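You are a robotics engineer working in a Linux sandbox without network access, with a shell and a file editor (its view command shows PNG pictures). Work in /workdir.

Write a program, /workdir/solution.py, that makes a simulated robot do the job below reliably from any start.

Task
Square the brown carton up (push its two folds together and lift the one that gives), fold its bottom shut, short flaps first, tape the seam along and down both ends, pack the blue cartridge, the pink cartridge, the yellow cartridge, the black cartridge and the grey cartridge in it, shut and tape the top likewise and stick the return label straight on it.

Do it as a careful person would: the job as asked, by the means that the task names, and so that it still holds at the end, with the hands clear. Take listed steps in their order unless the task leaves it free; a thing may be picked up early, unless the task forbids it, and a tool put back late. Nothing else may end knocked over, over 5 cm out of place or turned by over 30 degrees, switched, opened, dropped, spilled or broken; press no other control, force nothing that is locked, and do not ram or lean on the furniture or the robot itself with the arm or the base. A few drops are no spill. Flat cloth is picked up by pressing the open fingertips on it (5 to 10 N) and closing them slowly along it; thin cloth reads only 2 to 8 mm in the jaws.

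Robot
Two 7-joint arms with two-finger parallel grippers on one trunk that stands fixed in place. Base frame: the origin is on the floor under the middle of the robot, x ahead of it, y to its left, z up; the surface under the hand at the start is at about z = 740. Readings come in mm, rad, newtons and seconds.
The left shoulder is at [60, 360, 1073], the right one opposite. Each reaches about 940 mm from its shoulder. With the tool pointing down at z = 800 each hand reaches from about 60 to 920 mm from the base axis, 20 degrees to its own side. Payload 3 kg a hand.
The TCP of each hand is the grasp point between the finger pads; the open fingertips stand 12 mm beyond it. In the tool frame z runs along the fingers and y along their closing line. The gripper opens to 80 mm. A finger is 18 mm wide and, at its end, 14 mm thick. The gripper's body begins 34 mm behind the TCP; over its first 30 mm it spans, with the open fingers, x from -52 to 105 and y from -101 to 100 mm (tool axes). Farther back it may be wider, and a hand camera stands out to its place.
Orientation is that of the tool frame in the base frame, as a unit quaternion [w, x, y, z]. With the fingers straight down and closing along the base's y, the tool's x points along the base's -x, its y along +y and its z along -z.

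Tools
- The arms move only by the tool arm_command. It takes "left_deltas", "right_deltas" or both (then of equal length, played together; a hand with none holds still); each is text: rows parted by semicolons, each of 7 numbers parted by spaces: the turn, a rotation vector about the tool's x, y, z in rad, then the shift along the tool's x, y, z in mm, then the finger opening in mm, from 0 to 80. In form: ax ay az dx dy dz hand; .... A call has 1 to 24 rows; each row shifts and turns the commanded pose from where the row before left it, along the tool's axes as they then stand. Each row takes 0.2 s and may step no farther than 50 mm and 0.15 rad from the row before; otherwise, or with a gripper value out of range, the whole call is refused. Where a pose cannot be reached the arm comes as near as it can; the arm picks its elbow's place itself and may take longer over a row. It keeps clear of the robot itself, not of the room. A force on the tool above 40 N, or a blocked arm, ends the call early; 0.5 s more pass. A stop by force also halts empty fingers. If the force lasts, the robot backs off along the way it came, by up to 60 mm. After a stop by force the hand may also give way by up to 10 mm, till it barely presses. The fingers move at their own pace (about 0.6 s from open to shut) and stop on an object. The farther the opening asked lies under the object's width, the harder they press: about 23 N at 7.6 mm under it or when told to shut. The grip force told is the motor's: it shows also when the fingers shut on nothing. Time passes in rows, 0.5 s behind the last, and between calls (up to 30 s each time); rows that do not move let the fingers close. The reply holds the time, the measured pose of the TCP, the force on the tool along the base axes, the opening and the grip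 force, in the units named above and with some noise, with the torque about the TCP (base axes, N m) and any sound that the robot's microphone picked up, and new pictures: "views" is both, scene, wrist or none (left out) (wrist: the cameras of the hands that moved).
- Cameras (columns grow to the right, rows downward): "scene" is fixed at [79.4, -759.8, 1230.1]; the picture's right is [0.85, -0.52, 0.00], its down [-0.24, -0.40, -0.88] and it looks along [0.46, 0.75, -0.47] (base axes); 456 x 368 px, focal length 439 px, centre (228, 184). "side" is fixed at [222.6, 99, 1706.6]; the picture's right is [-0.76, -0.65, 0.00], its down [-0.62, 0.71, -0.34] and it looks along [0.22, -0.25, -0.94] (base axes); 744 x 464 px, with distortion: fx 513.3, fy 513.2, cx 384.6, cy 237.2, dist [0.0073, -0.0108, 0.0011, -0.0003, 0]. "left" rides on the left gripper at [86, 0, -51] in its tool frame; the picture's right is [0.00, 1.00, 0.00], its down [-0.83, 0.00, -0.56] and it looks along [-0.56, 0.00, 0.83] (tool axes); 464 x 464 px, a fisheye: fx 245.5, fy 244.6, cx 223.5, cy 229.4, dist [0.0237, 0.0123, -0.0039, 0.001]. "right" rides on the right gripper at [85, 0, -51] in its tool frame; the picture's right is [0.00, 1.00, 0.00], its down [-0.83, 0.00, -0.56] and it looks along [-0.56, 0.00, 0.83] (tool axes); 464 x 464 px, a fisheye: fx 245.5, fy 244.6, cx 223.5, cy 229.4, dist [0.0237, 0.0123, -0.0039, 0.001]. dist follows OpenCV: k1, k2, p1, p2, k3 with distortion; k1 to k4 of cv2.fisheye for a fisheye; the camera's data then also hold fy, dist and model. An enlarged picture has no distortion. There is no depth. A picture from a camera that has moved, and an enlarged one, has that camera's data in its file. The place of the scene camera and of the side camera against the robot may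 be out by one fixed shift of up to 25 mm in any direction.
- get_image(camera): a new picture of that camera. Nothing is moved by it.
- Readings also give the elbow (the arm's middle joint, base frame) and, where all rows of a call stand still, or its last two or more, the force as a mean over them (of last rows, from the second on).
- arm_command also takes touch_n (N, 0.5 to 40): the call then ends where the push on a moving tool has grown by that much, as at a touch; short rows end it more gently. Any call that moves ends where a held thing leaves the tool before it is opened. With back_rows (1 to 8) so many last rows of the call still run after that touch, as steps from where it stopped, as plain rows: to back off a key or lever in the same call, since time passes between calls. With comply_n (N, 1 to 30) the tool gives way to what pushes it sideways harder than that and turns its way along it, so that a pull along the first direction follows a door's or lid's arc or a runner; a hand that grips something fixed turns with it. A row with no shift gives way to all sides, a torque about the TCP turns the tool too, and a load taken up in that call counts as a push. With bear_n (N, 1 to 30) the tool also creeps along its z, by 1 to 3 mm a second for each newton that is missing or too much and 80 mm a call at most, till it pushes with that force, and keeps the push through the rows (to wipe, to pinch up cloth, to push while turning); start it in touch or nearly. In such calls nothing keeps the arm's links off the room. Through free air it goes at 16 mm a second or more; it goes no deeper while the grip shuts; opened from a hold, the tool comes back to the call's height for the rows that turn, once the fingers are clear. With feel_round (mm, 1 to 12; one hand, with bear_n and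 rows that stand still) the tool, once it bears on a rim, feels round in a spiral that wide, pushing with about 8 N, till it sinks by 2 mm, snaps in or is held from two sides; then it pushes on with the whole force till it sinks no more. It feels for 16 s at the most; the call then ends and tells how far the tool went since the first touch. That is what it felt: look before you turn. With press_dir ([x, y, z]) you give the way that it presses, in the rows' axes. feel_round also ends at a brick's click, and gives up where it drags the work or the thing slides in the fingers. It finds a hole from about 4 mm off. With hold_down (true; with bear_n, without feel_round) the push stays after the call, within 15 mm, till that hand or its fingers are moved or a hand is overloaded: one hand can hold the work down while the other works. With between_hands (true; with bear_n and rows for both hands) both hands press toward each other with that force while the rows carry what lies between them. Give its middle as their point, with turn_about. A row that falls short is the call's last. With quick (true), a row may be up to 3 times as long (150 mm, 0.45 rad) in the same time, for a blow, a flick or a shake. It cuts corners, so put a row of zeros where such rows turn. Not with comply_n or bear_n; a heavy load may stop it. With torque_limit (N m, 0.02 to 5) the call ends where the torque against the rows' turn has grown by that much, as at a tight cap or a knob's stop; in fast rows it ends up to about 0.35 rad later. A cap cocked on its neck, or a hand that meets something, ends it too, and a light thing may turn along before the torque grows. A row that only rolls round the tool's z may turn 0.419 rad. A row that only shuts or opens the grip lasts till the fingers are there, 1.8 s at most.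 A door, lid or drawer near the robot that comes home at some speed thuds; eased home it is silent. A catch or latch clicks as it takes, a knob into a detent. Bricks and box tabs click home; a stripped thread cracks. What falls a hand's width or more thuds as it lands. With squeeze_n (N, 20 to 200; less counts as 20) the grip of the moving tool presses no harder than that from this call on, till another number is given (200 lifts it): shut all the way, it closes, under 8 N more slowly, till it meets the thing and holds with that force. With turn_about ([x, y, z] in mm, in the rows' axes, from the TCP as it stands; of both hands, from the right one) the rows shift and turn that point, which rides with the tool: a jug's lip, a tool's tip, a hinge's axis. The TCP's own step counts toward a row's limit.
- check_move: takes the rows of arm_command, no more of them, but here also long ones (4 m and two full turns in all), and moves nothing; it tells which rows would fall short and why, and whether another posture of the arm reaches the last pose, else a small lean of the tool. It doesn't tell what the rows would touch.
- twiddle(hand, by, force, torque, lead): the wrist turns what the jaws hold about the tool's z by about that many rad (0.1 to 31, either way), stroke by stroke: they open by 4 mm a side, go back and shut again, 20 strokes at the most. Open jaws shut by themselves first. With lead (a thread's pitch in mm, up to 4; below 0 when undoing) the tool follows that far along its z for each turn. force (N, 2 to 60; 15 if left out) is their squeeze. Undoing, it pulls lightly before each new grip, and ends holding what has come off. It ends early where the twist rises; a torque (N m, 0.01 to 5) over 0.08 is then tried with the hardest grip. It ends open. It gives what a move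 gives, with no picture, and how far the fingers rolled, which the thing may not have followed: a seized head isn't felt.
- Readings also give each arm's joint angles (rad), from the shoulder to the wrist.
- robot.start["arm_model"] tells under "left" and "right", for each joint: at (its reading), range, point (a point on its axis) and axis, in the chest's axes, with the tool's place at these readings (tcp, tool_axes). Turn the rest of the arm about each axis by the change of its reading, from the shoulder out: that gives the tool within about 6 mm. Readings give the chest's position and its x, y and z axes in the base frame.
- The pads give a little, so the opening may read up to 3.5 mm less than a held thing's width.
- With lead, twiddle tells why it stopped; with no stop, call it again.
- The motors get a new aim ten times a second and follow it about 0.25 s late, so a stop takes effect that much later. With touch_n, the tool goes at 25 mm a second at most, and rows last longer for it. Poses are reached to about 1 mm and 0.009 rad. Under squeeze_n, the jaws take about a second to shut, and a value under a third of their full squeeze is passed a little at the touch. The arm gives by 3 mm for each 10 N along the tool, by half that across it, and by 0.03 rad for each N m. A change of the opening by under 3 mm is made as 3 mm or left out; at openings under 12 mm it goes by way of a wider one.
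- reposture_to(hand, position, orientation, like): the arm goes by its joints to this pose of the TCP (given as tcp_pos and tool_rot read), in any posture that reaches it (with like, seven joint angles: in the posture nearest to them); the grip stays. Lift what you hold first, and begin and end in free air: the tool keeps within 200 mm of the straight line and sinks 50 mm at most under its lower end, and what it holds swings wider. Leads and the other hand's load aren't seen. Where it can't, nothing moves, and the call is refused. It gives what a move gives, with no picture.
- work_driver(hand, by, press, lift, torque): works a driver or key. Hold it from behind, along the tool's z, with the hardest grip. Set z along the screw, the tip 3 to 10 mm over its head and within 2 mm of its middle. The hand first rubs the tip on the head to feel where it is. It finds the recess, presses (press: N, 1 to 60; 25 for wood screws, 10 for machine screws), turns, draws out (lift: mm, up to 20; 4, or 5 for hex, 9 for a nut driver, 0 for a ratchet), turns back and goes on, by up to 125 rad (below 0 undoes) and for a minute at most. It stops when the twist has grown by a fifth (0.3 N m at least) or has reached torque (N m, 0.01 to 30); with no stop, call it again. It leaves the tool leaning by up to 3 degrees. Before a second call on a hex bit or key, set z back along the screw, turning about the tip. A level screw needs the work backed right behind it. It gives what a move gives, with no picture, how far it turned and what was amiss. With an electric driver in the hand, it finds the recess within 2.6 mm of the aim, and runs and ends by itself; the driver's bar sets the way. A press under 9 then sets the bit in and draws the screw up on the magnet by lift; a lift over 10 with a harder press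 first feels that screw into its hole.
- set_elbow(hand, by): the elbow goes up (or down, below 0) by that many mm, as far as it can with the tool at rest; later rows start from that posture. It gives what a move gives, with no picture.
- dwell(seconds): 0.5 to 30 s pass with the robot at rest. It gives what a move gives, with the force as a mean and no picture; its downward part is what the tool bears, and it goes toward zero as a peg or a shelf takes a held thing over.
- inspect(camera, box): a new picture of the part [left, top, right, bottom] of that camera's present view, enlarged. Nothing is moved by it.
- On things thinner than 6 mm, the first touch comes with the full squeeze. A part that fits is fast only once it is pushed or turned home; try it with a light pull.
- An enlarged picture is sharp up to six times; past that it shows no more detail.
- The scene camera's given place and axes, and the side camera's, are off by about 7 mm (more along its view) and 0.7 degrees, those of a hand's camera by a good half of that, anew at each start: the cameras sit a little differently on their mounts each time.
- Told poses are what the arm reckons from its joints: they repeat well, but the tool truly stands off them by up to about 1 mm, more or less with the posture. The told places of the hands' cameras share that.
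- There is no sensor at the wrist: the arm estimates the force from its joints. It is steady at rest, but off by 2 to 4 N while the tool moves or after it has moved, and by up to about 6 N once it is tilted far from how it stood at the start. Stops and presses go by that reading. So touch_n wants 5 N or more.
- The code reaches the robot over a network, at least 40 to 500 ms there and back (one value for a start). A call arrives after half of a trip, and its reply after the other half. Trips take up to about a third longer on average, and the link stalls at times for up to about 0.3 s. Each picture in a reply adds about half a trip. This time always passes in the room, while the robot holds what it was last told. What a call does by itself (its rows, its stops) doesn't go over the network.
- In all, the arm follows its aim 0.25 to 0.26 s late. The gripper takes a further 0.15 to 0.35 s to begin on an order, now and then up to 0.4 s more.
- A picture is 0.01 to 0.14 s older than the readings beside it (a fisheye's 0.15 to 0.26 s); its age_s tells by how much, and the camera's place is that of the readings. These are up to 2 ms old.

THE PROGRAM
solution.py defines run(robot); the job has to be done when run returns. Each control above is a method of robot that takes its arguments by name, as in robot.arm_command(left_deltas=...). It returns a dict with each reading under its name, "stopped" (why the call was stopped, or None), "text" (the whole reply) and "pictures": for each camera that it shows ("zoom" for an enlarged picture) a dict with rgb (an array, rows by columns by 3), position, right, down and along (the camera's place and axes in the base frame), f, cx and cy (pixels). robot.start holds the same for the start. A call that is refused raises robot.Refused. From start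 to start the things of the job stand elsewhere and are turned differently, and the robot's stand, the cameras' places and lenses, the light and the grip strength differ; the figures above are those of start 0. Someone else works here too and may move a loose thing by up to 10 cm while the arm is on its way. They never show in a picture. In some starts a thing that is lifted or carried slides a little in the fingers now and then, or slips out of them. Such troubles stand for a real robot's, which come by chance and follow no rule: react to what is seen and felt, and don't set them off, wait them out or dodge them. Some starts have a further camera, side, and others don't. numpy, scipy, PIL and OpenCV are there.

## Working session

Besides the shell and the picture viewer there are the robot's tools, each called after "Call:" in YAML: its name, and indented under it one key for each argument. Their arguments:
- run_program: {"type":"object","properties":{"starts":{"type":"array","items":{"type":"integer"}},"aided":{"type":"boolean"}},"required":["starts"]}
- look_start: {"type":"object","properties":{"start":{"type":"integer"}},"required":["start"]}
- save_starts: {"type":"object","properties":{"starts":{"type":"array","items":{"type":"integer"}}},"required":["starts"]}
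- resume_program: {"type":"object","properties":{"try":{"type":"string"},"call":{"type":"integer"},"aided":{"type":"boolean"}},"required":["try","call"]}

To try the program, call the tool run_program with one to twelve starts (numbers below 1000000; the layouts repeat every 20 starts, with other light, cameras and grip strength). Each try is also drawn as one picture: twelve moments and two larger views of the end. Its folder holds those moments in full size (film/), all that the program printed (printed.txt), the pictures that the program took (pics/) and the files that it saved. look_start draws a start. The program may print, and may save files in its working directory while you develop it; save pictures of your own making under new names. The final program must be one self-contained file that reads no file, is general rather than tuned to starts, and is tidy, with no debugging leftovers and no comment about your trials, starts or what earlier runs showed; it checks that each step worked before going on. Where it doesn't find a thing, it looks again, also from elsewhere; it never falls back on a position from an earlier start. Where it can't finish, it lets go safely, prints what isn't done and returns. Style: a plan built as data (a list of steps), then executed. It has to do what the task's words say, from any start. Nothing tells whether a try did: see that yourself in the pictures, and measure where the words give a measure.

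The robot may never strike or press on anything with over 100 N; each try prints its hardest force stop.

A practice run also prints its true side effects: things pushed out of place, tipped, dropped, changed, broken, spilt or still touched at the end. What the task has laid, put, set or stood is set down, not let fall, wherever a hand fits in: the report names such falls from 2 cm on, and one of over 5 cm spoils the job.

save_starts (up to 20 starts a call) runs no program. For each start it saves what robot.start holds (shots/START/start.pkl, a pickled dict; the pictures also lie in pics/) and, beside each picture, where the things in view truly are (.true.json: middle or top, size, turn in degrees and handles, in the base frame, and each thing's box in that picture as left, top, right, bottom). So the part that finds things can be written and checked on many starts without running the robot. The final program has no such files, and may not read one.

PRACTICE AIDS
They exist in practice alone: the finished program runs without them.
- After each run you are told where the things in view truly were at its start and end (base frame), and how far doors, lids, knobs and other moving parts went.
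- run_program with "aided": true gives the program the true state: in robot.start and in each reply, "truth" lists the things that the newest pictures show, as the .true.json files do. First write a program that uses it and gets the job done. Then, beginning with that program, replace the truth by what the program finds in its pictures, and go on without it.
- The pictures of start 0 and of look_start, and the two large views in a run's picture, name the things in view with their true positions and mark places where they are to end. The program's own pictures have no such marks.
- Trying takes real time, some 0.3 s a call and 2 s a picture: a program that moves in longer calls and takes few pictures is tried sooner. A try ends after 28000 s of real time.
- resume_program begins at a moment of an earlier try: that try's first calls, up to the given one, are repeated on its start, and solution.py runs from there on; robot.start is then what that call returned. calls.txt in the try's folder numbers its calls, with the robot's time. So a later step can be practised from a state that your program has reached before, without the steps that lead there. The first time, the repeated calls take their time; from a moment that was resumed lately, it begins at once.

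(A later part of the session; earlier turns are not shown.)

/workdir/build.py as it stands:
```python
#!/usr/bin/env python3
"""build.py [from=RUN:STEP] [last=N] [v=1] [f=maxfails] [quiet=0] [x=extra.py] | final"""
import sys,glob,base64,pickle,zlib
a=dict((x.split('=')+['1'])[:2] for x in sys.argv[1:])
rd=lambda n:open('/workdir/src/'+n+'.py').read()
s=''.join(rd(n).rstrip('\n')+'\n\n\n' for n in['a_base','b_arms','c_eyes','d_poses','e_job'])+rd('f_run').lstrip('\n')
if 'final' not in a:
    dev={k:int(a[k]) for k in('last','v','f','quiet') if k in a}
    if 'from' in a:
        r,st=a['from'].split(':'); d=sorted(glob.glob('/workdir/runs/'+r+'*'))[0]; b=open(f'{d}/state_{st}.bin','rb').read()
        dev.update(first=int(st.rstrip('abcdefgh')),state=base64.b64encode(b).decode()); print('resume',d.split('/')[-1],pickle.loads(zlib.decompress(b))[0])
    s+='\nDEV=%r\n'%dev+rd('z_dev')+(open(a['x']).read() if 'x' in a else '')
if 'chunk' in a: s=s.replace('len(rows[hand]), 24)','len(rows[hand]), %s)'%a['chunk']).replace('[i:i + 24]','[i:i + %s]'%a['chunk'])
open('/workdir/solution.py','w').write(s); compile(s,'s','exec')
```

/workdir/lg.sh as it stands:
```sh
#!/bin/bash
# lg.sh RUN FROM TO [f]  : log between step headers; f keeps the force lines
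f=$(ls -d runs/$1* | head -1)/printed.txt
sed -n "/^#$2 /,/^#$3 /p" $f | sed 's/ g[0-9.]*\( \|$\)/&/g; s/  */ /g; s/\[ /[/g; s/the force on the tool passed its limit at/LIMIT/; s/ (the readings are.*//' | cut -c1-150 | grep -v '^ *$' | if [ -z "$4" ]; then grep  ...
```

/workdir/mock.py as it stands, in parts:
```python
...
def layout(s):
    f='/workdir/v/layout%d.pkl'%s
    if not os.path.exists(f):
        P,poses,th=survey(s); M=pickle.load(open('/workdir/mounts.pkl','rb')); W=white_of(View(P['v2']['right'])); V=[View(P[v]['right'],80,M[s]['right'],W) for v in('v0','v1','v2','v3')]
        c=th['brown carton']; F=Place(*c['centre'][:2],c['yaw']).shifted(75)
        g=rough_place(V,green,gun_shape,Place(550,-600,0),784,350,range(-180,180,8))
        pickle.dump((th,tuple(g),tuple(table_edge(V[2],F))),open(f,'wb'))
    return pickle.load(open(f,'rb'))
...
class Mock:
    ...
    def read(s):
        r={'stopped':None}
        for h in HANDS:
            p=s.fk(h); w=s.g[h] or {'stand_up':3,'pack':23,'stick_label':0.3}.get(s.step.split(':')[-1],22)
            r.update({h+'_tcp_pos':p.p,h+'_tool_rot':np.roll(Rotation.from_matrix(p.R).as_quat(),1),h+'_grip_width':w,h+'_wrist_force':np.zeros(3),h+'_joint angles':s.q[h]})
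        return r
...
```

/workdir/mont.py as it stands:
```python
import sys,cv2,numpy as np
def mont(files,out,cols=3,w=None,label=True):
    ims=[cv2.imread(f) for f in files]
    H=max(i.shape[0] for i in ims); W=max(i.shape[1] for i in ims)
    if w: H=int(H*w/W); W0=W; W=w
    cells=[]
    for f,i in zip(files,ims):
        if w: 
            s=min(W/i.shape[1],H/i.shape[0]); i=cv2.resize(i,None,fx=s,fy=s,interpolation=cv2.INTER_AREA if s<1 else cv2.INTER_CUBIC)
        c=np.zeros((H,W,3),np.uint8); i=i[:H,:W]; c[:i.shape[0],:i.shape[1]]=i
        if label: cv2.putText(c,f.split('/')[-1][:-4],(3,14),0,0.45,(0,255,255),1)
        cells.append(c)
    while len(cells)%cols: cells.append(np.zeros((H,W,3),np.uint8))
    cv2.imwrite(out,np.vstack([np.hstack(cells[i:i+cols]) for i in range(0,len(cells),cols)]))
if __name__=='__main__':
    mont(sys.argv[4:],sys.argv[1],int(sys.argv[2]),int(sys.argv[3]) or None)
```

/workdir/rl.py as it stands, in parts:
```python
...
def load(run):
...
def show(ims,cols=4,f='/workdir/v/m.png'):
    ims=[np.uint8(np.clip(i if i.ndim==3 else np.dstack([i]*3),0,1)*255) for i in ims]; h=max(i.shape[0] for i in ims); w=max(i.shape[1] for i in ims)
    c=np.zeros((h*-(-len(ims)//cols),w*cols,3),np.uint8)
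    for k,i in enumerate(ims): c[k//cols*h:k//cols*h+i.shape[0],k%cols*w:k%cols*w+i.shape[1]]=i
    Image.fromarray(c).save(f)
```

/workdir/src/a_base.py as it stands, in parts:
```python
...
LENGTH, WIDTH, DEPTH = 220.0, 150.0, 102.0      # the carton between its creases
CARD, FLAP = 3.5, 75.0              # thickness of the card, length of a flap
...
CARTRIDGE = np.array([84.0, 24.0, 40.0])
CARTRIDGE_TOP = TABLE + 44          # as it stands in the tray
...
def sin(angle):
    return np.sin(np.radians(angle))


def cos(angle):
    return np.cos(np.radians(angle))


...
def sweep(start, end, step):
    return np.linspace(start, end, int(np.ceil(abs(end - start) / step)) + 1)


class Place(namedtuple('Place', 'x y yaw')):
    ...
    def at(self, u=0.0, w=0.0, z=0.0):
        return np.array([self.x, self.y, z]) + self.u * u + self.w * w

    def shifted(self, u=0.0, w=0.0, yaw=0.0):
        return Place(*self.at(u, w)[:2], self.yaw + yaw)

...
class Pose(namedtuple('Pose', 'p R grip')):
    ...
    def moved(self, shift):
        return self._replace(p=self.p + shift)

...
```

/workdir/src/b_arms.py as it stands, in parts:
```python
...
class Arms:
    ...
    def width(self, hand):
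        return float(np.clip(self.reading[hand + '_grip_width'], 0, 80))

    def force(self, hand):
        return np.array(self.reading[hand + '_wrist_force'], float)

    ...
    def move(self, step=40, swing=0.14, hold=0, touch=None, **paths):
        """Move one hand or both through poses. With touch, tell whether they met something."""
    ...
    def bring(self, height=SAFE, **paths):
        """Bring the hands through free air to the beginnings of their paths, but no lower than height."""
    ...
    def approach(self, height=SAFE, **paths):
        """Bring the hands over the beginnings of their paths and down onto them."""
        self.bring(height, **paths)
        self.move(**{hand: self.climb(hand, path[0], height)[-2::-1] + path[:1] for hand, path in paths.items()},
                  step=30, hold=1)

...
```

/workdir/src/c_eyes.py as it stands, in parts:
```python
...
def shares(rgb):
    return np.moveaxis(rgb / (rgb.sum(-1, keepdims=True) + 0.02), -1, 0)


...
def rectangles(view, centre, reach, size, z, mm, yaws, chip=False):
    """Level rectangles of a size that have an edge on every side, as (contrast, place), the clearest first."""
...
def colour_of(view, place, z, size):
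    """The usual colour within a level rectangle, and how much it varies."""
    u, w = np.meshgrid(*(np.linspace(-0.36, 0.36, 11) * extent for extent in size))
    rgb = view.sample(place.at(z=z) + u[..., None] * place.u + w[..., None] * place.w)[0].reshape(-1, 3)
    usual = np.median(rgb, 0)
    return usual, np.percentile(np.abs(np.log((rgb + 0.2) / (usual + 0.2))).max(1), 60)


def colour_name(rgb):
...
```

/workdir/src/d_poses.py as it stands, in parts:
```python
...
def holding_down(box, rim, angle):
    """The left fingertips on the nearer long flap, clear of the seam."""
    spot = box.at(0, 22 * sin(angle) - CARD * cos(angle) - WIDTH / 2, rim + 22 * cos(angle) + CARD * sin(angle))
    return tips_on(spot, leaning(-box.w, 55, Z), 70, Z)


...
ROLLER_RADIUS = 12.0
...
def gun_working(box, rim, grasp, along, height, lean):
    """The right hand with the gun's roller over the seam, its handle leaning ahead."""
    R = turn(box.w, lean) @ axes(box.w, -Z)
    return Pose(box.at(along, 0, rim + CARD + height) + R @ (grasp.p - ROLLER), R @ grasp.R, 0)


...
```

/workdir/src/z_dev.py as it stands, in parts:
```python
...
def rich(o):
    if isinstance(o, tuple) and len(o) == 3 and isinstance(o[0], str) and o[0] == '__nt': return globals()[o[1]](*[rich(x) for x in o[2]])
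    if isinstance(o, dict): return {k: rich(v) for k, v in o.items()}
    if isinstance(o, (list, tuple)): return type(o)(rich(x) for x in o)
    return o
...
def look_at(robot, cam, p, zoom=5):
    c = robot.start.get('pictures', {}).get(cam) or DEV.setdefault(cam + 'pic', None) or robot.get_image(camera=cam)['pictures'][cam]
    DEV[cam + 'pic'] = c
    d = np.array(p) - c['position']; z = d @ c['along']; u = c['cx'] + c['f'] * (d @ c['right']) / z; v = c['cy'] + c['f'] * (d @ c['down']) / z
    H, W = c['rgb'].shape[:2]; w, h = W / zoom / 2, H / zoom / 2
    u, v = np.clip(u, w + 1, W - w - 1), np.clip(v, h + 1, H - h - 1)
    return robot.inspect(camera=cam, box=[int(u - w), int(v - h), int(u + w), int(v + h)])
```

```bash
cd /workdir; python3 mont.py v/m.png 2 700 runs/079_start0/film/09_770s.png runs/079_start0/film/10_908s.png runs/079_start0/film/11_1041s.png; sed -n 390,450p runs/079_start0/calls.txt | cut -c1-150; tail -c 1500 runs/079_start0/printed.txt | tr -s ' '
```

```text
390 875.2 s arm_command
391 877.4 s arm_command
392 879.0 s arm_command
393 881.4 s arm_command
394 883.8 s reposture_to
395 886.0 s reposture_to
396 888.6 s arm_command
397 892.7 s arm_command
398 895.6 s reposture_to
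399 897.5 s arm_command
400 902.7 s arm_command
401 908.3 s arm_command
402 910.0 s arm_command
403 915.6 s arm_command
404 916.5 s arm_command
405 918.5 s arm_command
406 921.4 s arm_command
407 927.0 s arm_command
408 928.8 s arm_command
409 934.2 s arm_command
410 938.9 s arm_command
411 941.5 s arm_command
412 944.3 s arm_command
413 949.8 s arm_command
414 953.8 s arm_command
415 959.4 s arm_command
416 961.1 s arm_command
417 966.7 s arm_command
418 967.7 s arm_command
419 969.6 s arm_command
420 972.7 s arm_command
421 978.2 s arm_command
422 980.1 s arm_command
423 985.6 s arm_command
424 986.9 s arm_command
425 988.1 s arm_command
426 990.9 s reposture_to
427 992.4 s arm_command
428 995.3 s reposture_to
429 997.5 s reposture_to
430 1000.4 s arm_command
431 1002.3 s arm_command
432 1004.6 s arm_command
433 1005.6 s reposture_to
434 1006.7 s reposture_to
435 1009.5 s arm_command
436 1012.5 s arm_command
437 1014.9 s arm_command
438 1017.4 s reposture_to
439 1018.6 s arm_command
440 1021.0 s reposture_to
441 1022.2 s reposture_to
442 1025.0 s arm_command
443 1028.0 s arm_command
444 1031.2 s arm_command
445 1032.8 s reposture_to
446 1034.0 s arm_command
447 1036.5 s reposture_to
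448 1037.6 s reposture_to
449 1040.8 s arm_command
 
END t1040 [(22, 'stopped in row 11 (right hand): the force on the t'), (22, 'stopped in row 11 (right hand): the force on the t'), (22, 'stopped in row 12 (right hand): the force on the t')]
```

View /workdir/v/m.png

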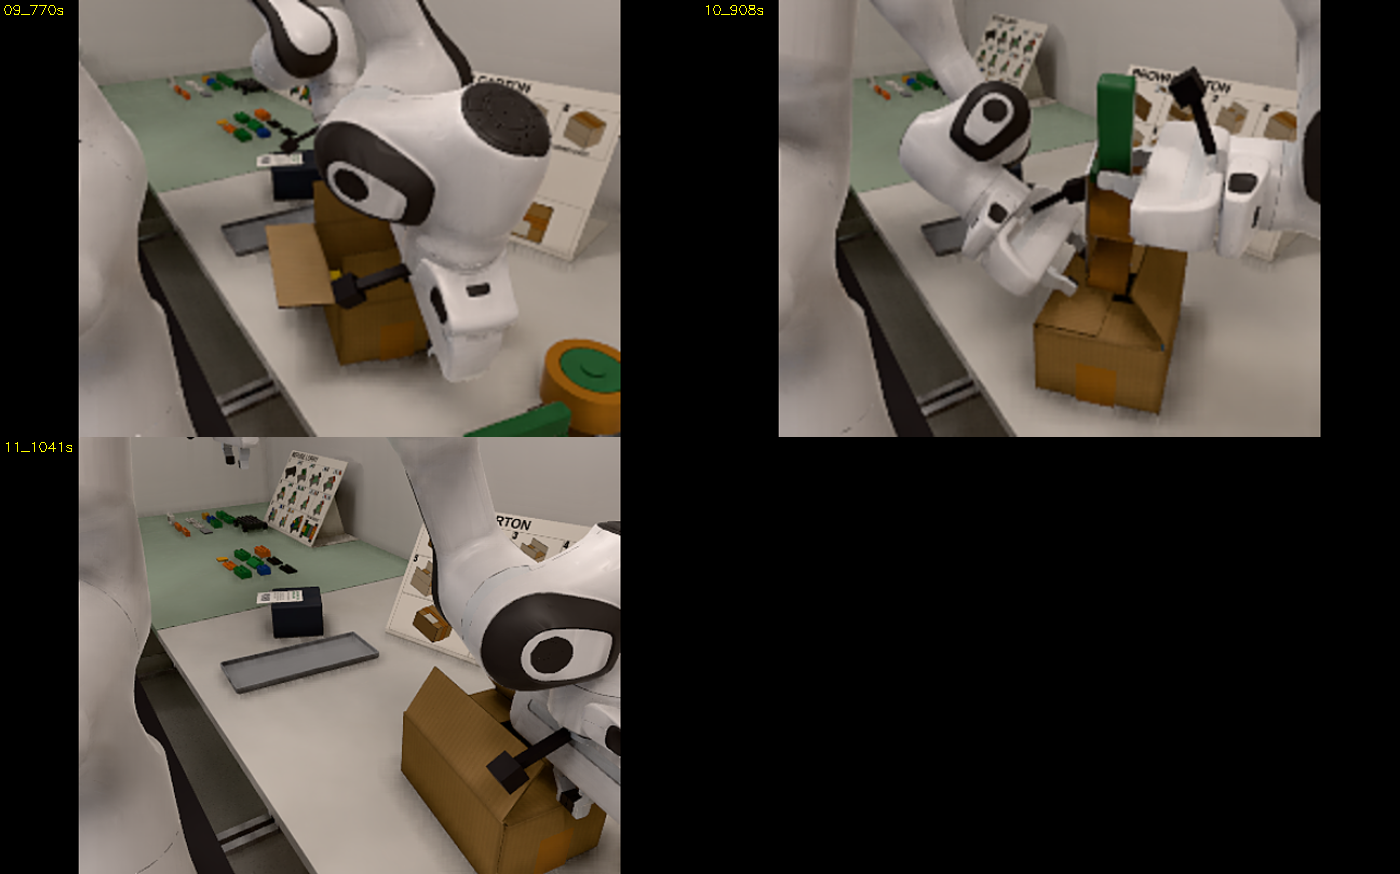

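```bash
cd /workdir; ./lg.sh 079_start5 7 13 f | grep -v '^ 1[4-8][0-9] r' 
```

```text
#7 take_gun @140 t302
 144 l [350 -330 899] F[-9 6 1] g59.8 r [516 -401 900] F[12 -6 -1] g59.5 
 145 l [378 -260 898] F[-7 10 0] g59.6 r [492 -401 900] F[10 -10 0] g59.5 
 152 carton 0.73 (433 -331 -141) s89 L51 53 S96 87 err 0.2 -0.7 0.6 | wall 89 51 53 88 90
 156 gun (425 -671 -27) err -1.8 -0.3 0.3
#8 tape @161 t346
 165 l [398 -287 932] F[-4 0 14] g69.6 
 190 r [278 -455 1029] F[2 -3 -4] g22.1 
 191 r [414 -349 1192] F[3 -2 -4] g22.0 
 192 l [398 -286 954] F[-3 -1 -4] g69.7 
#9 return_gun @192 t450
 193 l [398 -286 974] F[-2 0 -4] g69.7 
 194 r [473 -695 1069] F[2 2 -3] g21.8 
 205 gun (426 -672 -27) err -1.1 -0.4 0.2
#10 check_tape @205 t475
 211 carton 0.75 (437 -330 -141) s88 L85 93 S96 87 err -0.7 -0.4 0.5 | wall 89 90 90 90 90
 215 l [379 -261 898] F[-8 10 1] g59.6 r [494 -400 901] F[10 -11 1] g59.9 
 216 l [352 -331 898] F[-7 5 1] g59.9 r [517 -404 900] F[8 -4 1] g60.1 
 223 carton 0.75 (434 -367 -114) s89 L86 86 S96 87 err -0.7 -0.4 -0.1 | wall 89 90 90 90 90
 228 tape 15 20 24 27 27 28 27 26 24 24 17 15 22 21
#11 flip @228 t515
 232 l [488 -249 860] F[0 11 -1] g60.1 r [384 -484 861] F[1 -12 0] g60.1 
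 233 l [487 -252 935] F[-1 10 -3] g59.8 r [383 -481 934] F[1 -9 0] g60.1 
 234 l [488 -251 914] F[-1 9 -4] g59.6 r [383 -482 916] F[1 -9 1] g60.1 
 235 l [489 -249 824] F[0 10 -4] g59.8 r [382 -483 825] F[0 -10 1] g60.1 
 236 l [490 -249 802] F[-1 9 1] g59.6 r [383 -483 801] F[1 -10 5] g59.9 
 237 l [496 -229 825] F[-3 0 -5] g59.6 r [372 -505 825] F[4 -1 0] g59.9 
 238 l [496 -228 1070] F[-3 1 -4] g59.6 r [372 -505 1071] F[3 -1 0] g59.9 
 243 carton 0.76 (434 -366 -115) s91 L1 1 S-1 1 err 0.5 -0.3 0.1 | wall 89 0 0 0 -0
#12 spread @243 t554
 247 l [302 -306 811] F[-5 4 2] g39.8 r [566 -427 811] F[5 -2 7] g40.0 
FAILED 250 [('spread', 1339), ('look', 1050)]
Could not spread the long top flaps: the left hand fell short of its pose
While letting go: the left hand fell short of its pose
While letting go: the left hand fell short of its pose
While letting go: the left hand fell short of its pose
#12 spread @253 t583
FAILED 254 [('spread', 1330), ('slide_to', 1213)]
Could not spread the long top flaps: the left hand fell short of its pose
While letting go: the left hand fell short of its pose
While letting go: the left hand fell short of its pose
While letting go: the left hand fell short of its pose
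#12 spread @257 t587
FAILED 258 [('spread', 1330), ('slide_to', 1213)]
the left hand fell short of its pose
END t588 [(12, 'the left hand fell short of its pose'), (12, 'the left hand fell short of its pose'), (12, 'the left hand fell short of its pose')]
```

```bash
cd /workdir; for s in 7 3; do echo == $s; ./lg.sh 079_start$s 9 14 | head -50; done
```

```text
== 7
#9 return_gun @191 t404
 204 gun (453 -539 -17) err 0.4 1.6 -0.2
#10 check_tape @204 t426
 210 carton 0.70 (483 -328 -147) s87 L88 91 S88 90 err -1.1 0.6 0.5 | wall 88 90 90 90 90
 222 carton 0.66 (482 -291 -108) s87 L87 90 S81 104 err -1.4 0.8 1.1 | wall 88 90 90 90 90
 227 tape 29 26 25 25 24 22 20 18 15 15 20 19 25 24
#11 flip @227 t462
 242 carton 0.69 (481 -290 -111) s93 L1 1 S0 3 err -1.0 0.4 0.5 | wall 88 -0 0 0 -0
#12 spread @242 t498
 254 carton 0.60 (484 -291 -111) s93 L-84 -78 S-1 3 err 0.4 -0.7 0.0 | wall 88 -85 -82 0 -0
 254 contents 0
#13 pack @254 t527
 258 blue NOT FOUND ([457.0, 18.0, 764.0])
 262 blue NOT FOUND ([457.0, 18.0, 764.0])
 266 blue NOT FOUND ([457.0, 18.0, 764.0])
 270 blue (458 19 -92) err 0.7 0.7 0.5
 274 blue NOT FOUND ([457.0, 18.0, 764.0])
 278 blue (457 18 -90) err 1.5 0.2 2.0
 282 blue NOT FOUND ([457.0, 18.0, 764.0])
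FAILED 282 [('pack', 1346), ('find_cartridge', 1071)]
Could not pack the blue cartridge: the blue cartridge is not to be seen
#13 pack @284 t574
 289 carton 0.59 (484 -291 -111) s93 L-84 -78 S-1 3 err 0.6 -0.2 -0.0 | wall 88 -85 -82 -0 -0
 293 blue NOT FOUND ([457.0, 18.0, 764.0])
 297 blue NOT FOUND ([457.0, 18.0, 764.0])
 301 blue NOT FOUND ([457.0, 18.0, 764.0])
 305 blue (457 20 -92) err 0.0 -0.1 0.5
 309 blue NOT FOUND ([457.0, 18.0, 764.0])
 313 blue (457 18 -88) err 2.3 0.3 3.5
 317 blue NOT FOUND ([457.0, 18.0, 764.0])
FAILED 317 [('pack', 1346), ('find_cartridge', 1071)]
Could not pack the blue cartridge: the blue cartridge is not to be seen
#13 pack @319 t629
 324 carton 0.58 (484 -291 -111) s93 L-84 -77 S-1 3 err 0.5 -0.2 -0.0 | wall 88 -85 -82 -0 -0
 328 blue NOT FOUND ([457.0, 18.0, 764.0])
 332 blue NOT FOUND ([457.0, 18.0, 764.0])
 336 blue NOT FOUND ([457.0, 18.0, 764.0])
 340 blue (458 20 -92) err -0.0 0.7 0.5
 344 blue NOT FOUND ([457.0, 18.0, 764.0])
 348 blue (457 18 -88) err 2.3 0.3 3.5
 352 blue NOT FOUND ([457.0, 18.0, 764.0])
FAILED 352 [('pack', 1346), ('find_cartridge', 1071)]
the blue cartridge is not to be seen
END t679 [(13, 'the blue cartridge is not to be seen'), (13, 'the blue cartridge is not to be seen'), (13, 'the blue cartridge is not to be seen')]
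== 3
#9 return_gun @191 t420
 203 gun (638 -608 3) err 0.1 1.5 -0.3
#10 check_tape @203 t443
 209 carton 0.63 (583 -329 -176) s87 L80 108 S86 103 err -1.6 0.3 0.7 | wall 87 90 90 90 90
 221 carton 0.68 (580 -257 -104) s88 L86 109 S76 76 err -1.2 1.0 -0.5 | wall 87 90 90 90 90
 226 tape 25 21 20 18 16 13 9 7 6 6 22 21 21 20
#11 flip @226 t482
 241 carton 0.75 (581 -257 -107) s94 L1 1 S-0 -0 err -1.2 1.3 -0.0 | wall 88 0 0 -0 0
#12 spread @241 t519
 253 carton 0.61 (574 -254 -107) s93 L-90 -79 S-0 -0 err -0.6 0.8 -0.1 | wall 88 -79 -89 0 0
 253 contents 0
#13 pack @253 t549
 257 blue NOT FOUND ([564.0, 48.0, 764.0])
 261 blue NOT FOUND ([564.0, 48.0, 764.0])
 265 blue NOT FOUND ([564.0, 48.0, 764.0])
 269 blue (564 50 -90) err 0.5 0.0 0.0
 273 blue NOT FOUND ([564.0, 48.0, 764.0])
 277 blue (563 49 -88) err 1.3 -1.3 1.5
 281 blue NOT FOUND ([564.0, 48.0, 764.0])
FAILED 281 [('pack', 1346), ('find_cartridge', 1071)]
Could not pack the blue cartridge: the blue cartridge is not to be seen
#13 pack @283 t601
 288 carton 0.61 (574 -253 -107) s93 L-90 -79 S-1 -0 err -0.4 1.0 -0.2 | wall 88 -79 -89 -0 0
 292 blue NOT FOUND ([564.0, 48.0, 764.0])
 296 blue NOT FOUND ([564.0, 48.0, 764.0])
 300 blue NOT FOUND ([564.0, 48.0, 764.0])
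 304 blue (564 50 -90) err -0.2 0.0 0.0
 308 blue NOT FOUND ([564.0, 48.0, 764.0])
 312 blue (563 49 -88) err 1.3 -1.2 1.5
 316 blue NOT FOUND ([564.0, 48.0, 764.0])
FAILED 316 [('pack', 1346), ('find_cartridge', 1071)]
Could not pack the blue cartridge: the blue cartridge is not to be seen
#13 pack @318 t657
 323 carton 0.61 (574 -253 -107) s93 L-90 -79 S-1 0 err -0.4 1.0 -0.3 | wall 88 -79 -89 -1 0
 327 blue NOT FOUND ([564.0, 48.0, 764.0])
 331 blue (564 48 -90) err 1.5 0.5 0.0
 335 blue NOT FOUND ([564.0, 48.0, 764.0])
 339 blue NOT FOUND ([564.0, 48.0, 764.0])
 343 blue (564 50 -90) err 0.5 0.0 0.0
 347 blue NOT FOUND ([564.0, 48.0, 764.0])
 351 blue (563 49 -88) err 0.6 -1.2 1.5
 355 blue NOT FOUND ([564.0, 48.0, 764.0])
FAILED 355 [('pack', 1346), ('find_cartridge', 1071)]
the blue cartridge does not stay in its place
END t713 [(13, 'the blue cartridge is not to be seen'), (13, 'the blue cartridge is not to be seen'), (13, 'the blue cartridge does not stay in its pl
```

```bash
cd /workdir; cat > t2.py <<'E'
from rl import *
ims=[]
for run in ('079_start7','079_start3','079_start0'):
    L=[e for e in load(run) if e[0]=='match_cartridge']
    for name,V,args,r,t in (L[0],L[3]):
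        ims.append(V[0].rgb); print(V[0].file,args,r)
show(ims,3)
E
python3 t2.py
```

```text
/workdir/runs/079_start7/pics/303_right.png ['blue', Place(x=np.float64(456.0), y=np.float64(20.0), yaw=-90)] None
/workdir/runs/079_start7/pics/315_right.png ['blue', Place(x=np.float64(556.0), y=np.float64(20.0), yaw=-90)] Place(x=np.float64(457.7301102825008), y=np.float64(19.230624295037426), yaw=np.float64(-91.5))
/workdir/runs/079_start3/pics/303_right.png ['blue', Place(x=np.float64(566.0), y=np.float64(48.0), yaw=-90)] None
/workdir/runs/079_start3/pics/315_right.png ['blue', Place(x=np.float64(666.0), y=np.float64(48.0), yaw=-90)] Place(x=np.float64(564.0), y=np.float64(49.5), yaw=np.float64(-90.0))
/workdir/runs/079_start0/pics/290_left.png ['blue', Place(x=np.float64(346.0), y=np.float64(88.0), yaw=-90)] Place(x=np.float64(344.5), y=np.float64(86.5), yaw=np.float64(-91.5))
/workdir/runs/079_start0/pics/356_left.png ['black', Place(x=np.float64(512.0), y=np.float64(76.0), yaw=-90)] Place(x=np.float64(514.0534158814226), y=np.float64(72.98293735145242), yaw=np.float64(-91.5))
```

View /workdir/v/m.png

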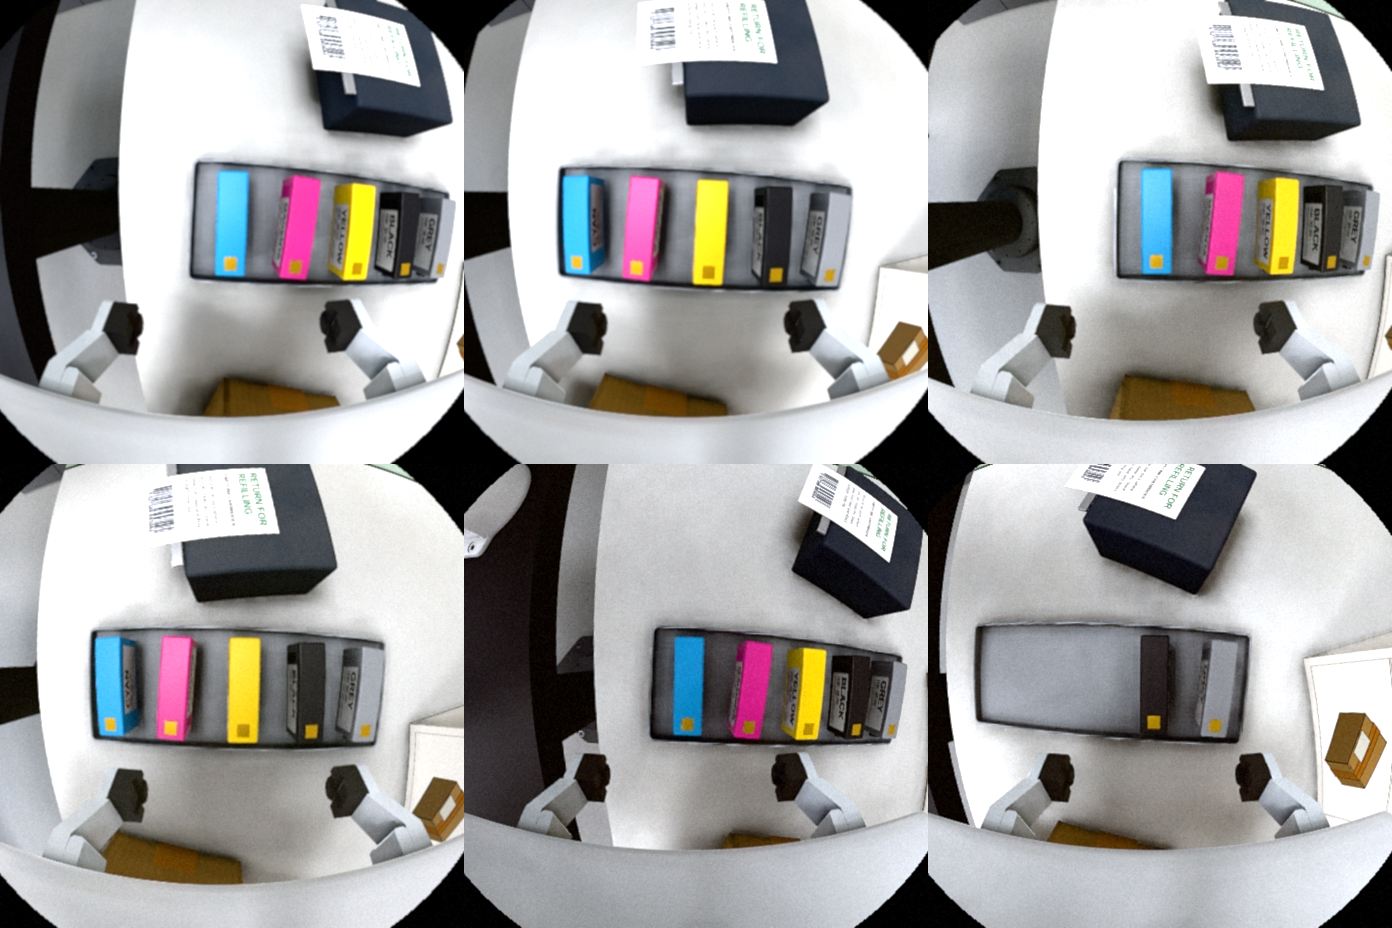

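```bash
cd /workdir; cat > t2.py <<'E'
from rl import *
for run in ('079_start7','079_start3','079_start0'):
    L=[e for e in load(run) if e[0]=='match_cartridge']
    for name,V,args,r,t in (L[0],L[1],L[3]):
        print(run,args[0],r is not None)
        for c,p in rectangles(V[0],args[1],150,CARTRIDGE[:2],CARTRIDGE_TOP,1.5,range(-180,0,6),chip=True)[:5]:
            col,var=colour_of(V[0],p,CARTRIDGE_TOP,CARTRIDGE[:2]); print('   %.2f'%c,np.round(p),col,shares(col),'%.2f'%var,colour_name(col))
E
python3 t2.py; cat t*.py | grep -l cartridges t*.py e*.py 2>/dev/null; ls *.py
```

```text
079_start7 blue False
   1.15 [567.  12. -90.] [1.25 1.06 0.09] [0.52 0.44 0.04] 0.03 yellow
   0.81 [458.  20. -90.] [0.34 0.84 1.16] [0.14 0.36 0.49] 0.12 blue
   0.73 [513.  17. -96.] [1.06 0.25 0.7 ] [0.52 0.12 0.35] 0.03 pink
   0.67 [541.  52.  -6.] [0.6  0.41 0.39] [0.42 0.29 0.27] 0.46 None
   0.57 [595. -25.  -6.] [0.4  0.42 0.18] [0.4  0.41 0.18] 0.62 yellow
079_start7 blue False
   0.98 [567.  10. -90.] [1.19 1.02 0.07] [0.52 0.44 0.03] 0.05 yellow
   0.54 [513.  15. -96.] [1.08 0.27 0.72] [0.52 0.13 0.35] 0.05 pink
   0.50 [594. -25.  -6.] [0.52 0.53 0.18] [0.42 0.42 0.15] 0.67 yellow
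   0.37 [ 540.  -20. -174.] [0.64 0.53 0.46] [0.39 0.32 0.28] 0.43 grey
   0.36 [544.   2. -78.] [0.42 0.42 0.35] [0.35 0.35 0.29] 0.24 black
079_start7 blue True
   1.27 [570.  12. -90.] [1.2  1.01 0.18] [0.5  0.42 0.07] 0.15 yellow
   1.24 [625.   8. -90.] [0.15 0.15 0.16] [0.31 0.31 0.33] 0.04 black
   0.86 [457.  20. -90.] [0.29 0.85 1.19] [0.12 0.36 0.51] 0.04 blue
   0.74 [513.  15. -96.] [1.16 0.48 0.83] [0.47 0.19 0.33] 0.09 pink
   0.59 [684.   5. -96.] [0.72 0.75 0.78] [0.32 0.33 0.34] 0.01 grey
079_start3 blue False
   1.29 [677.  45. -90.] [1.13 0.96 0.16] [0.5  0.42 0.07] 0.04 yellow
   1.22 [706.  40. -90.] [0.37 0.37 0.35] [0.33 0.33 0.32] 0.18 black
   0.94 [564.  50. -90.] [0.35 0.79 1.08] [0.16 0.35 0.48] 0.13 blue
   0.70 [620.  47. -96.] [0.99 0.28 0.65] [0.51 0.14 0.34] 0.04 pink
   0.61 [ 646.   82. -180.] [0.68 0.39 0.44] [0.44 0.25 0.29] 0.40 pink
079_start3 blue False
   0.89 [674.  42. -90.] [1.28 1.08 0.13] [0.51 0.43 0.05] 0.05 yellow
   0.53 [620.  46. -96.] [1.19 0.35 0.79] [0.51 0.15 0.34] 0.05 pink
   0.43 [652.  34. -78.] [0.48 0.45 0.35] [0.37 0.35 0.27] 0.25 black
   0.42 [ 701.   10. -174.] [0.5  0.5  0.18] [0.42 0.41 0.15] 0.64 yellow
   0.40 [ 646.    8. -180.] [0.67 0.57 0.42] [0.4  0.34 0.25] 0.45 None
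079_start3 blue True
   1.47 [676.  45. -90.] [1.06 0.9  0.19] [0.49 0.41 0.09] 0.16 yellow
   1.10 [732.  42. -90.] [0.18 0.17 0.16] [0.34 0.33 0.3 ] 0.06 black
   1.04 [564.  50. -90.] [0.32 0.79 1.09] [0.14 0.36 0.49] 0.06 blue
   0.74 [621.  47. -96.] [1.05 0.47 0.75] [0.46 0.21 0.33] 0.08 pink
   0.56 [790.  41. -96.] [0.67 0.68 0.71] [0.32 0.33 0.34] 0.02 grey
079_start0 blue True
   1.37 [454.  79. -90.] [1.02 0.87 0.04] [0.53 0.45 0.02] 0.07 yellow
   1.30 [344.  86. -90.] [0.07 0.55 0.8 ] [0.05 0.38 0.56] 0.08 blue
   0.96 [400.  82. -96.] [0.84 0.14 0.54] [0.55 0.09 0.35] 0.06 pink
   0.83 [487.  73. -90.] [0.3  0.28 0.26] [0.35 0.33 0.3 ] 0.28 black
   0.61 [433. 117.  -6.] [0.54 0.36 0.23] [0.47 0.31 0.2 ] 0.58 None
079_start0 pink True
   1.60 [455.  79. -90.] [0.93 0.78 0.03] [0.53 0.45 0.02] 0.07 yellow
   1.31 [509.  75. -90.] [0.13 0.11 0.1 ] [0.37 0.29 0.28] 0.05 black
   1.05 [401.  82. -96.] [0.81 0.16 0.52] [0.54 0.1  0.35] 0.10 pink
   0.83 [482. 113.  -6.] [0.31 0.3  0.11] [0.42 0.41 0.15] 0.70 yellow
   0.58 [485.  42.  -6.] [0.27 0.26 0.08] [0.43 0.41 0.13] 0.58 yellow
079_start0 black True
   1.04 [567.  72. -96.] [0.58 0.59 0.61] [0.32 0.33 0.34] 0.03 grey
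   0.74 [514.  80. -90.] [0.16 0.13 0.13] [0.36 0.3  0.29] 0.08 black
   0.48 [547.  36. -12.] [0.25 0.23 0.2 ] [0.36 0.33 0.29] 0.49 black
   0.26 [ 484.   35. -168.] [0.31 0.29 0.26] [0.35 0.33 0.29] 0.42 black
   0.21 [539.  60. -36.] [0.27 0.26 0.24] [0.35 0.33 0.3 ] 0.40 black
bev.py
bik.py
build.py
kin.py
lib0.py
mock.py
mont.py
o1.py
o10.py
o11.py
o2.py
o3.py
o4.py
o5.py
o6.py
o7.py
o8.py
o9.py
off.py
rl.py
scan1.py
scan2.py
solution.py
sv.py
t1.py
t2.py
tri.py
ve.py
x1.py
```

```bash
cd /workdir; ./lg.sh 079_start0 12 18 f; head -30 sv.py; head -20 o11.py o10.py
```

```text
#12 spread @230 t534
 234 l [299 -180 811] F[-3 2 6] g40.2 r [575 -273 811] F[6 -2 2] g39.6 
 242 carton 0.70 (433 -224 -109) s92 L-86 -80 S-1 2 err 0.4 -0.1 -0.0 | wall 88 -81 -85 0 -0
 242 contents 0
#13 pack @242 t565
 246 blue (344 86 -92) err -0.5 -0.6 0.5
 263 carton 0.69 (433 -224 -109) s92 L-86 -80 S-1 3 err 0.2 0.0 0.0 | wall 88 -81 -85 0 -0
 263 contents 30
#14 pack @263 t605
 267 pink (401 83 -96) err -1.1 0.3 1.0
 284 carton 0.69 (434 -224 -109) s92 L-85 -80 S-1 2 err 0.6 0.6 0.1 | wall 88 -81 -85 0 -0
 284 contents 45
#15 pack @284 t646
 288 yellow (457 79 -93) err -0.3 0.4 0.0
 305 carton 0.69 (434 -224 -109) s93 L-85 -80 S0 2 err 0.3 0.6 0.1 | wall 88 -81 -85 0 -0
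 305 contents 68
#16 pack @305 t684
 309 black (514 73 -92) err 2.0 2.1 -0.5
 326 carton 0.70 (434 -224 -109) s93 L-85 -80 S1 2 err 0.5 0.6 0.1 | wall 88 -81 -85 0 -0
 326 contents 70
#17 pack @326 t724
 330 grey (568 72 -96) err -1.2 0.1 0.0
 347 carton 0.71 (434 -224 -109) s92 L-85 -80 S2 3 err 0.1 0.5 0.1 | wall 88 -81 -85 0 -0
 347 contents 96
#18 fold_short @347 t761
import pickle,numpy as np
def survey(s):
    log,th=pickle.load(open(f'/workdir/runs/{"045" if s<10 else "046"}_start{s}/survey.pkl','rb'))
    return {e[0]:e[1] for e in log},{e[0]:e[2] for e in log if len(e)>2},th
==> o11.py <==
from off import *
exec(open('/workdir/src/c_eyes.py').read())
import zlib
exec(open('/workdir/src/z_dev.py').read().split('def plain')[1].join(['def plain','']).split('def snapshot')[0])
def st(run,k): return rich(pickle.loads(zlib.decompress(open(f'runs/{run}/state_{k}.bin','rb').read())))
def rep(h,q0,qo,path):
    q1,c=K[h].posture(path); qs=np.linspace(q0,q1,30); p=K[h].forward(qs)[0]; d=unit(p[-1]-p[0]); dev=np.linalg.norm(np.cross(p-p[0],d),axis=1).max()
    g=[gap(q,qo) if h=='left' else gap(qo,q) for q in qs]
    print(h,'q0',np.array(q0),'q1',q1,'strain %.1f dev %d sink %d gap %d end %d own %d'%(c,dev,min(p[0,2],p[-1,2])-p[:,2].min(),min(g),g[-1],min(own(h,q) for q in qs)),p[0].round(),p[-1].round())
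J=lambda r,h:r[h+'_joint angles']
n,js,es,aim,r,model,seen=st('072_start8',4)
rep('right',J(r,'right'),J(r,'left'),[Pose(K['right'].points[0]*[1,1.15,0]+[400,0,SAFE+20],axes(-Z,-X),80)])
print(K['right'].low,K['right'].high)
for k in('1','1a'):
    n,js,es,aim,r,model,seen=st('072_start5',k); spot=js['carton'].middle
    for swing in (0,15,30,45): rep('left',J(r,'left'),J(r,'right'),[looking(spot._replace(yaw=-(90 - swing) - 15), 230, 510 - swing)])
n,js,es,aim,r,model,seen=st('072_start0','4a'); 
n,js,es,aim,r,model,seen=st('072_start0','2a'); tube=js['carton']
pinch, way = standing_up(tube.place, tube.shear, js['spot'], 'left', 30); ready = pinch.moved(-45 * pinch.R[:, 2])
n,js,es,aim,r,model,seen=st('072_start0','2b'); tube=js['carton']

==> o10.py <==
from off import *
exec(open('/workdir/src/c_eyes.py').read())
from sv import survey
for x,y in ((435,-150),(435,-350),(580,-150),(580,-350),(670,-390),(428,-148)):
    spot=Place(x,y,0)
    print(x,y,pair({hand: [looking(spot._replace(yaw=75 - 90 * (1 - side)), 230, 510)] for hand, side in SIDE.items()}))
for yaw, back, height in ((50, 280, 450), (0, 280, 500), (-50, 280, 450), (0, 20, 480)):
    print(pair(dict(left=[looking(Place(600, 100, yaw), back, height, 0)],right=[looking(Place(600, -300, yaw), back, height, 0)])))
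```

```bash
cd /workdir; sed -n 244,258p runs/079_start5/calls.txt; python3 - <<'E'
from rl import *
import zlib
for k in ('12','12a','12b'):
    n,js,es,aim,reading,model,seen=rich(pickle.loads(zlib.decompress(open('/workdir/runs/079_start5/state_%s.bin'%k,'rb').read())))
    print(n,reading['left_tcp_pos'],reading['left_joint angles'],reading['left_elbow'],reading['right_tcp_pos'],reading['right_joint angles'],aim['left'].p, reading.get('left_tool_rot'))
print(model['left']['range'])
E
```

```text
244 558.5 s reposture_to
245 560.7 s reposture_to
246 563.3 s arm_command
247 568.7 s arm_command
248 575.4 s dwell
249 578.2 s arm_command
250 580.5 s arm_command
251 581.7 s arm_command
252 582.7 s arm_command
253 583.6 s arm_command
254 584.6 s arm_command
255 585.6 s arm_command
256 586.5 s arm_command
257 587.5 s arm_command
258 588.5 s arm_command
243 [479.4, -201.8, 1193.8] [0.881, 0.492, 0.051, 1.073, 0.024, 1.539, -0.909] [198.0, 185.7, 1312.9] [397.5, -505.3, 1199.5] [-0.384, -0.606, -0.021, 2.32, -0.005, 1.428, -1.705] [ 479.28 -201.76 1194.31] [0.019, 0.794, 0.608, -0.024]
253 [289.3, -299.0, 1055.7] [1.108, 0.374, 0.199, 1.667, -0.372, 0.934, -0.52] [130.1, 181.9, 1338.1] [578.6, -433.5, 1070.2] [-0.166, 0.106, -0.005, 1.895, 0.082, 1.433, -1.33] [ 289.3 -299.  1055.7] [0.128, 0.833, 0.533, 0.08]
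257 [289.3, -299.0, 1055.7] [1.108, 0.374, 0.199, 1.667, -0.372, 0.934, -0.52] [130.1, 181.9, 1338.1] [578.6, -433.5, 1070.2] [-0.166, 0.106, -0.005, 1.895, 0.082, 1.433, -1.328] [ 289.3 -299.  1055.7] [0.128, 0.833, 0.533, 0.08]
[[-2.86234, 2.86234], [-1.72788, 1.72788], [-2.86234, 2.86234], [0.10472, 3.03687], [-2.86234, 2.86234], [-0.57596, 3.12414], [-3.64774, 2.07694]]
```

```bash
cd /workdir; cat > x1.py <<'E'
def extra(job, robot):
    arms, carton = job.arms, job.carton
    box, rim, start = carton.place, carton.rim, min(carton.near, carton.far, 82)
    def gun(along, height, lean, aside=0):
        return gun_working(box.shifted(w=aside), rim, job.grasp, along, height, lean)
    def tell(tag):
        r = look_at(robot, 'scene', box.at(-80, 0, rim + 30), 3)
        t = {x['name'].replace('brown carton ', ''): x for x in r['truth']}
        print(tag, [(n[:5], t[n].get('now')) for n in t if 'top flap' in n], t['brown carton']['centre'], 'gun', [t[n] for n in t if 'gun' in n][:1], arms.force('right'), arms.width('right'))
    wall = LENGTH / 2 + CARD + ROLLER_RADIUS
    angles = sweep(start, 90, 8)
    shutting = [gun(-104, 10 + FLAP * cos(angle), 5, WIDTH / 2 - FLAP * sin(angle)) for angle in angles]
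    first = [gun(-wall - 15, 60, -30), gun(-wall - 12, -35, -30), gun(-wall + 7, -35, -30), gun(-wall + 7, -13, -30),
             gun(-wall - 5, -4, -30), gun(-wall - 5, 25, -20), gun(-104, 25, 5), gun(-104, 10, 5)]
    last = [gun(106, 22, 5), gun(wall + 6, 22, 65), gun(wall + 6, -6, 65), gun(wall - 4, -12, 65), gun(wall - 4, -38, 65)]
    holding = [holding_down(box, rim, angle) for angle in sweep(start, 90, 8)]
    arms.approach(left=[holding[0].moved(Z * 15), *holding])
    arms.move(left=holding + [holding[-1].moved(Z * -9)], step=4, hold=2)
    arms.bring(right=[gun(0, 130, 0), *first, *last])
    arms.move(right=[shutting[0].moved(Z * 20)], step=20)
    tell('above')
    for a, p in zip(angles, shutting):
        arms.move(right=p, step=5, hold=1); tell('%.0f' % a)
E
./build.py from=079_start0:21 last=20 x=x1.py v=1
```

```text
resume 079_start0 393
```

Call:
resume_program:
  try: "079_start0"
  call: 393
  aided: true

```text
start 0: the program ran to its end; ended at 915 s after 26 calls; force stops 0; side effects: return carton back top is still touched; return gun is still touched; pink cartridge was let fall 2 cm into its place; picture: runs/080_start0/film.png
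truly, at the start (base frame, mm): brown carton middle [444.0, -182.0, 742.0], turned -102.0 degrees; blue cartridge middle [345.0, 84.0, 764.0], turned -92.0 degrees; brown carton inside top [400.0, -173.0, 818.0], turned -102.0 degrees; pink cartridge middle [400.0, 80.0, 764.0], turned -97.0 degrees; yellow cartridge middle [456.0, 77.0, 764.0], turned -93.0 degrees; black cartridge middle [512.0, 73.0, 764.0], turned -91.0 degrees; grey cartridge middle [568.0, 69.0, 764.0], turned -96.0 degrees; return label middle [496.0, 255.0, 815.0], turned -115.0 degrees; label feeder middle [526.0, 241.0, 777.0], turned -115.0 degrees; brown carton left top flap middle [534.0, -165.0, 748.0], turned to 0.0 degrees (shut 90.0, open 0.0); brown carton front top flap middle [531.0, -200.0, 742.0], turned to 0.0 degrees (shut 90.0, open 0.0); brown carton left wall middle [451.0, -148.0, 748.0], turned to 2.0 degrees (shut 90.0, open 0.0); brown carton back top flap middle [501.0, -347.0, 751.0], turned to 0.0 degrees (shut 90.0, open 0.0); brown carton back wall middle [414.0, -329.0, 751.0], turned to 178.0 degrees (shut 90.0, open 0.0); brown carton right top flap middle [490.0, -381.0, 744.0], turned to -0.0 degrees (shut 90.0, open 0.0); brown carton left bottom flap middle [368.0, -131.0, 748.0], turned to 0.0 degrees (shut 90.0, open 0.0)
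truly, at the end (base frame, mm): brown carton middle [489.0, -379.0, 792.0], turned -140.0 degrees; blue cartridge middle [475.0, -358.0, 765.0], turned -140.0 degrees; brown carton inside top [440.0, -321.0, 748.0], turned -140.0 degrees; pink cartridge middle [459.0, -340.0, 765.0], turned -141.0 degrees; yellow cartridge middle [402.0, -274.0, 765.0], turned -139.0 degrees; black cartridge middle [422.0, -291.0, 766.0], turned -137.0 degrees; grey cartridge middle [441.0, -318.0, 765.0], turned -140.0 degrees; return label middle [496.0, 255.0, 815.0], turned -115.0 degrees; brown carton back top flap middle [410.0, -295.0, 843.0], turned to 90.3 degrees (shut 90.0, open 0.0); green tape gun middle [543.0, -229.0, 1002.0], turned 88.0 degrees; brown carton back wall middle [386.0, -265.0, 792.0], turned to 92.4 degrees (shut 90.0, open 0.0); brown carton right top flap middle [380.0, -368.0, 839.0], turned to 90.0 degrees (shut 90.0, open 0.0); brown carton left top flap middle [495.0, -276.0, 839.0], turned to 90.2 degrees (shut 90.0, open 0.0); brown carton front top flap middle [465.0, -350.0, 843.0], turned to 90.0 degrees (shut 90.0, open 0.0); brown carton back bottom flap middle [410.0, -295.0, 742.0], turned to 90.0 degrees (shut 90.0, open 0.0); brown carton right wall middle [351.0, -394.0, 792.0], turned to 87.6 degrees (shut 90.0, open 0.0)
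truly, parts that move: brown carton left top flap turns from 90 (shut) to 0 (open) degrees: 0 at the start, 0 to 147.8 on the way, 90.2 at the end; brown carton front top flap turns from 90 (shut) to 0 (open) degrees: 0 at the start, -140.3 to 90.3 on the way, 90 at the end; brown carton left wall turns from 90 (shut) to 0 (open) degrees: 2 at the start, 2 to 96.6 on the way, 87.6 at the end; brown carton back top flap turns from 90 (shut) to 0 (open) degrees: 0 at the start, -138.5 to 90.3 on the way, 90.3 at the end; brown carton back wall turns from 90 (shut) to 0 (open) degrees: 178 at the start, 45.3 to 178 on the way, 92.4 at the end; brown carton right top flap turns from 90 (shut) to 0 (open) degrees: -0 at the start, -0 to 150.5 on the way, 90 at the end; brown carton left bottom flap turns from 90 (shut) to 0 (open) degrees: 0 at the start, 0 to 148.7 on the way, 89.7 at the end; brown carton right wall turns from 90 (shut) to 0 (open) degrees: 2 at the start, 2 to 134.7 on the way, 87.6 at the end
: [307.0, 125.0, 58.0], 'yaw': 88.0, 'tilt': 96, 'foot_top_z': [848.0, 1168.0], 'handles': [[530.0, -253.0, 1099.0]]}] [-0.1  3.3 -3.9] 22.1
   418 r [ 530 -245 1032] F[1 3 7] g22.1 
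90 [('back ', 90.3), ('right', 90.0), ('left ', 90.2), ('front', 90.0)] [489.0, -379.0, 792.0] gun [{'name': 'green tape gun', 'centre': [543.0, -229.0, 1002.0], 'size': [307.0, 125.0, 58.0], 'yaw': 88.0, 'tilt': 96, 'foot_top_z': [842.0, 1162.0], 'handles': [[529.0, -252.0, 1093.0]]}] [1.  3.4 6.8] 22.1
                                                                                                                                                                                                                                                                                                                                                                                                                                                                                                                                                                                                                                                                                                                                                                                                                                                                                                                                                                                                                                                                                                                                                                                                                                                                                                                                                                                                                                                                                                                                                                                                                                                                                                                                                                                                                                                                                                                                                                                                                                                                                
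END t914
```

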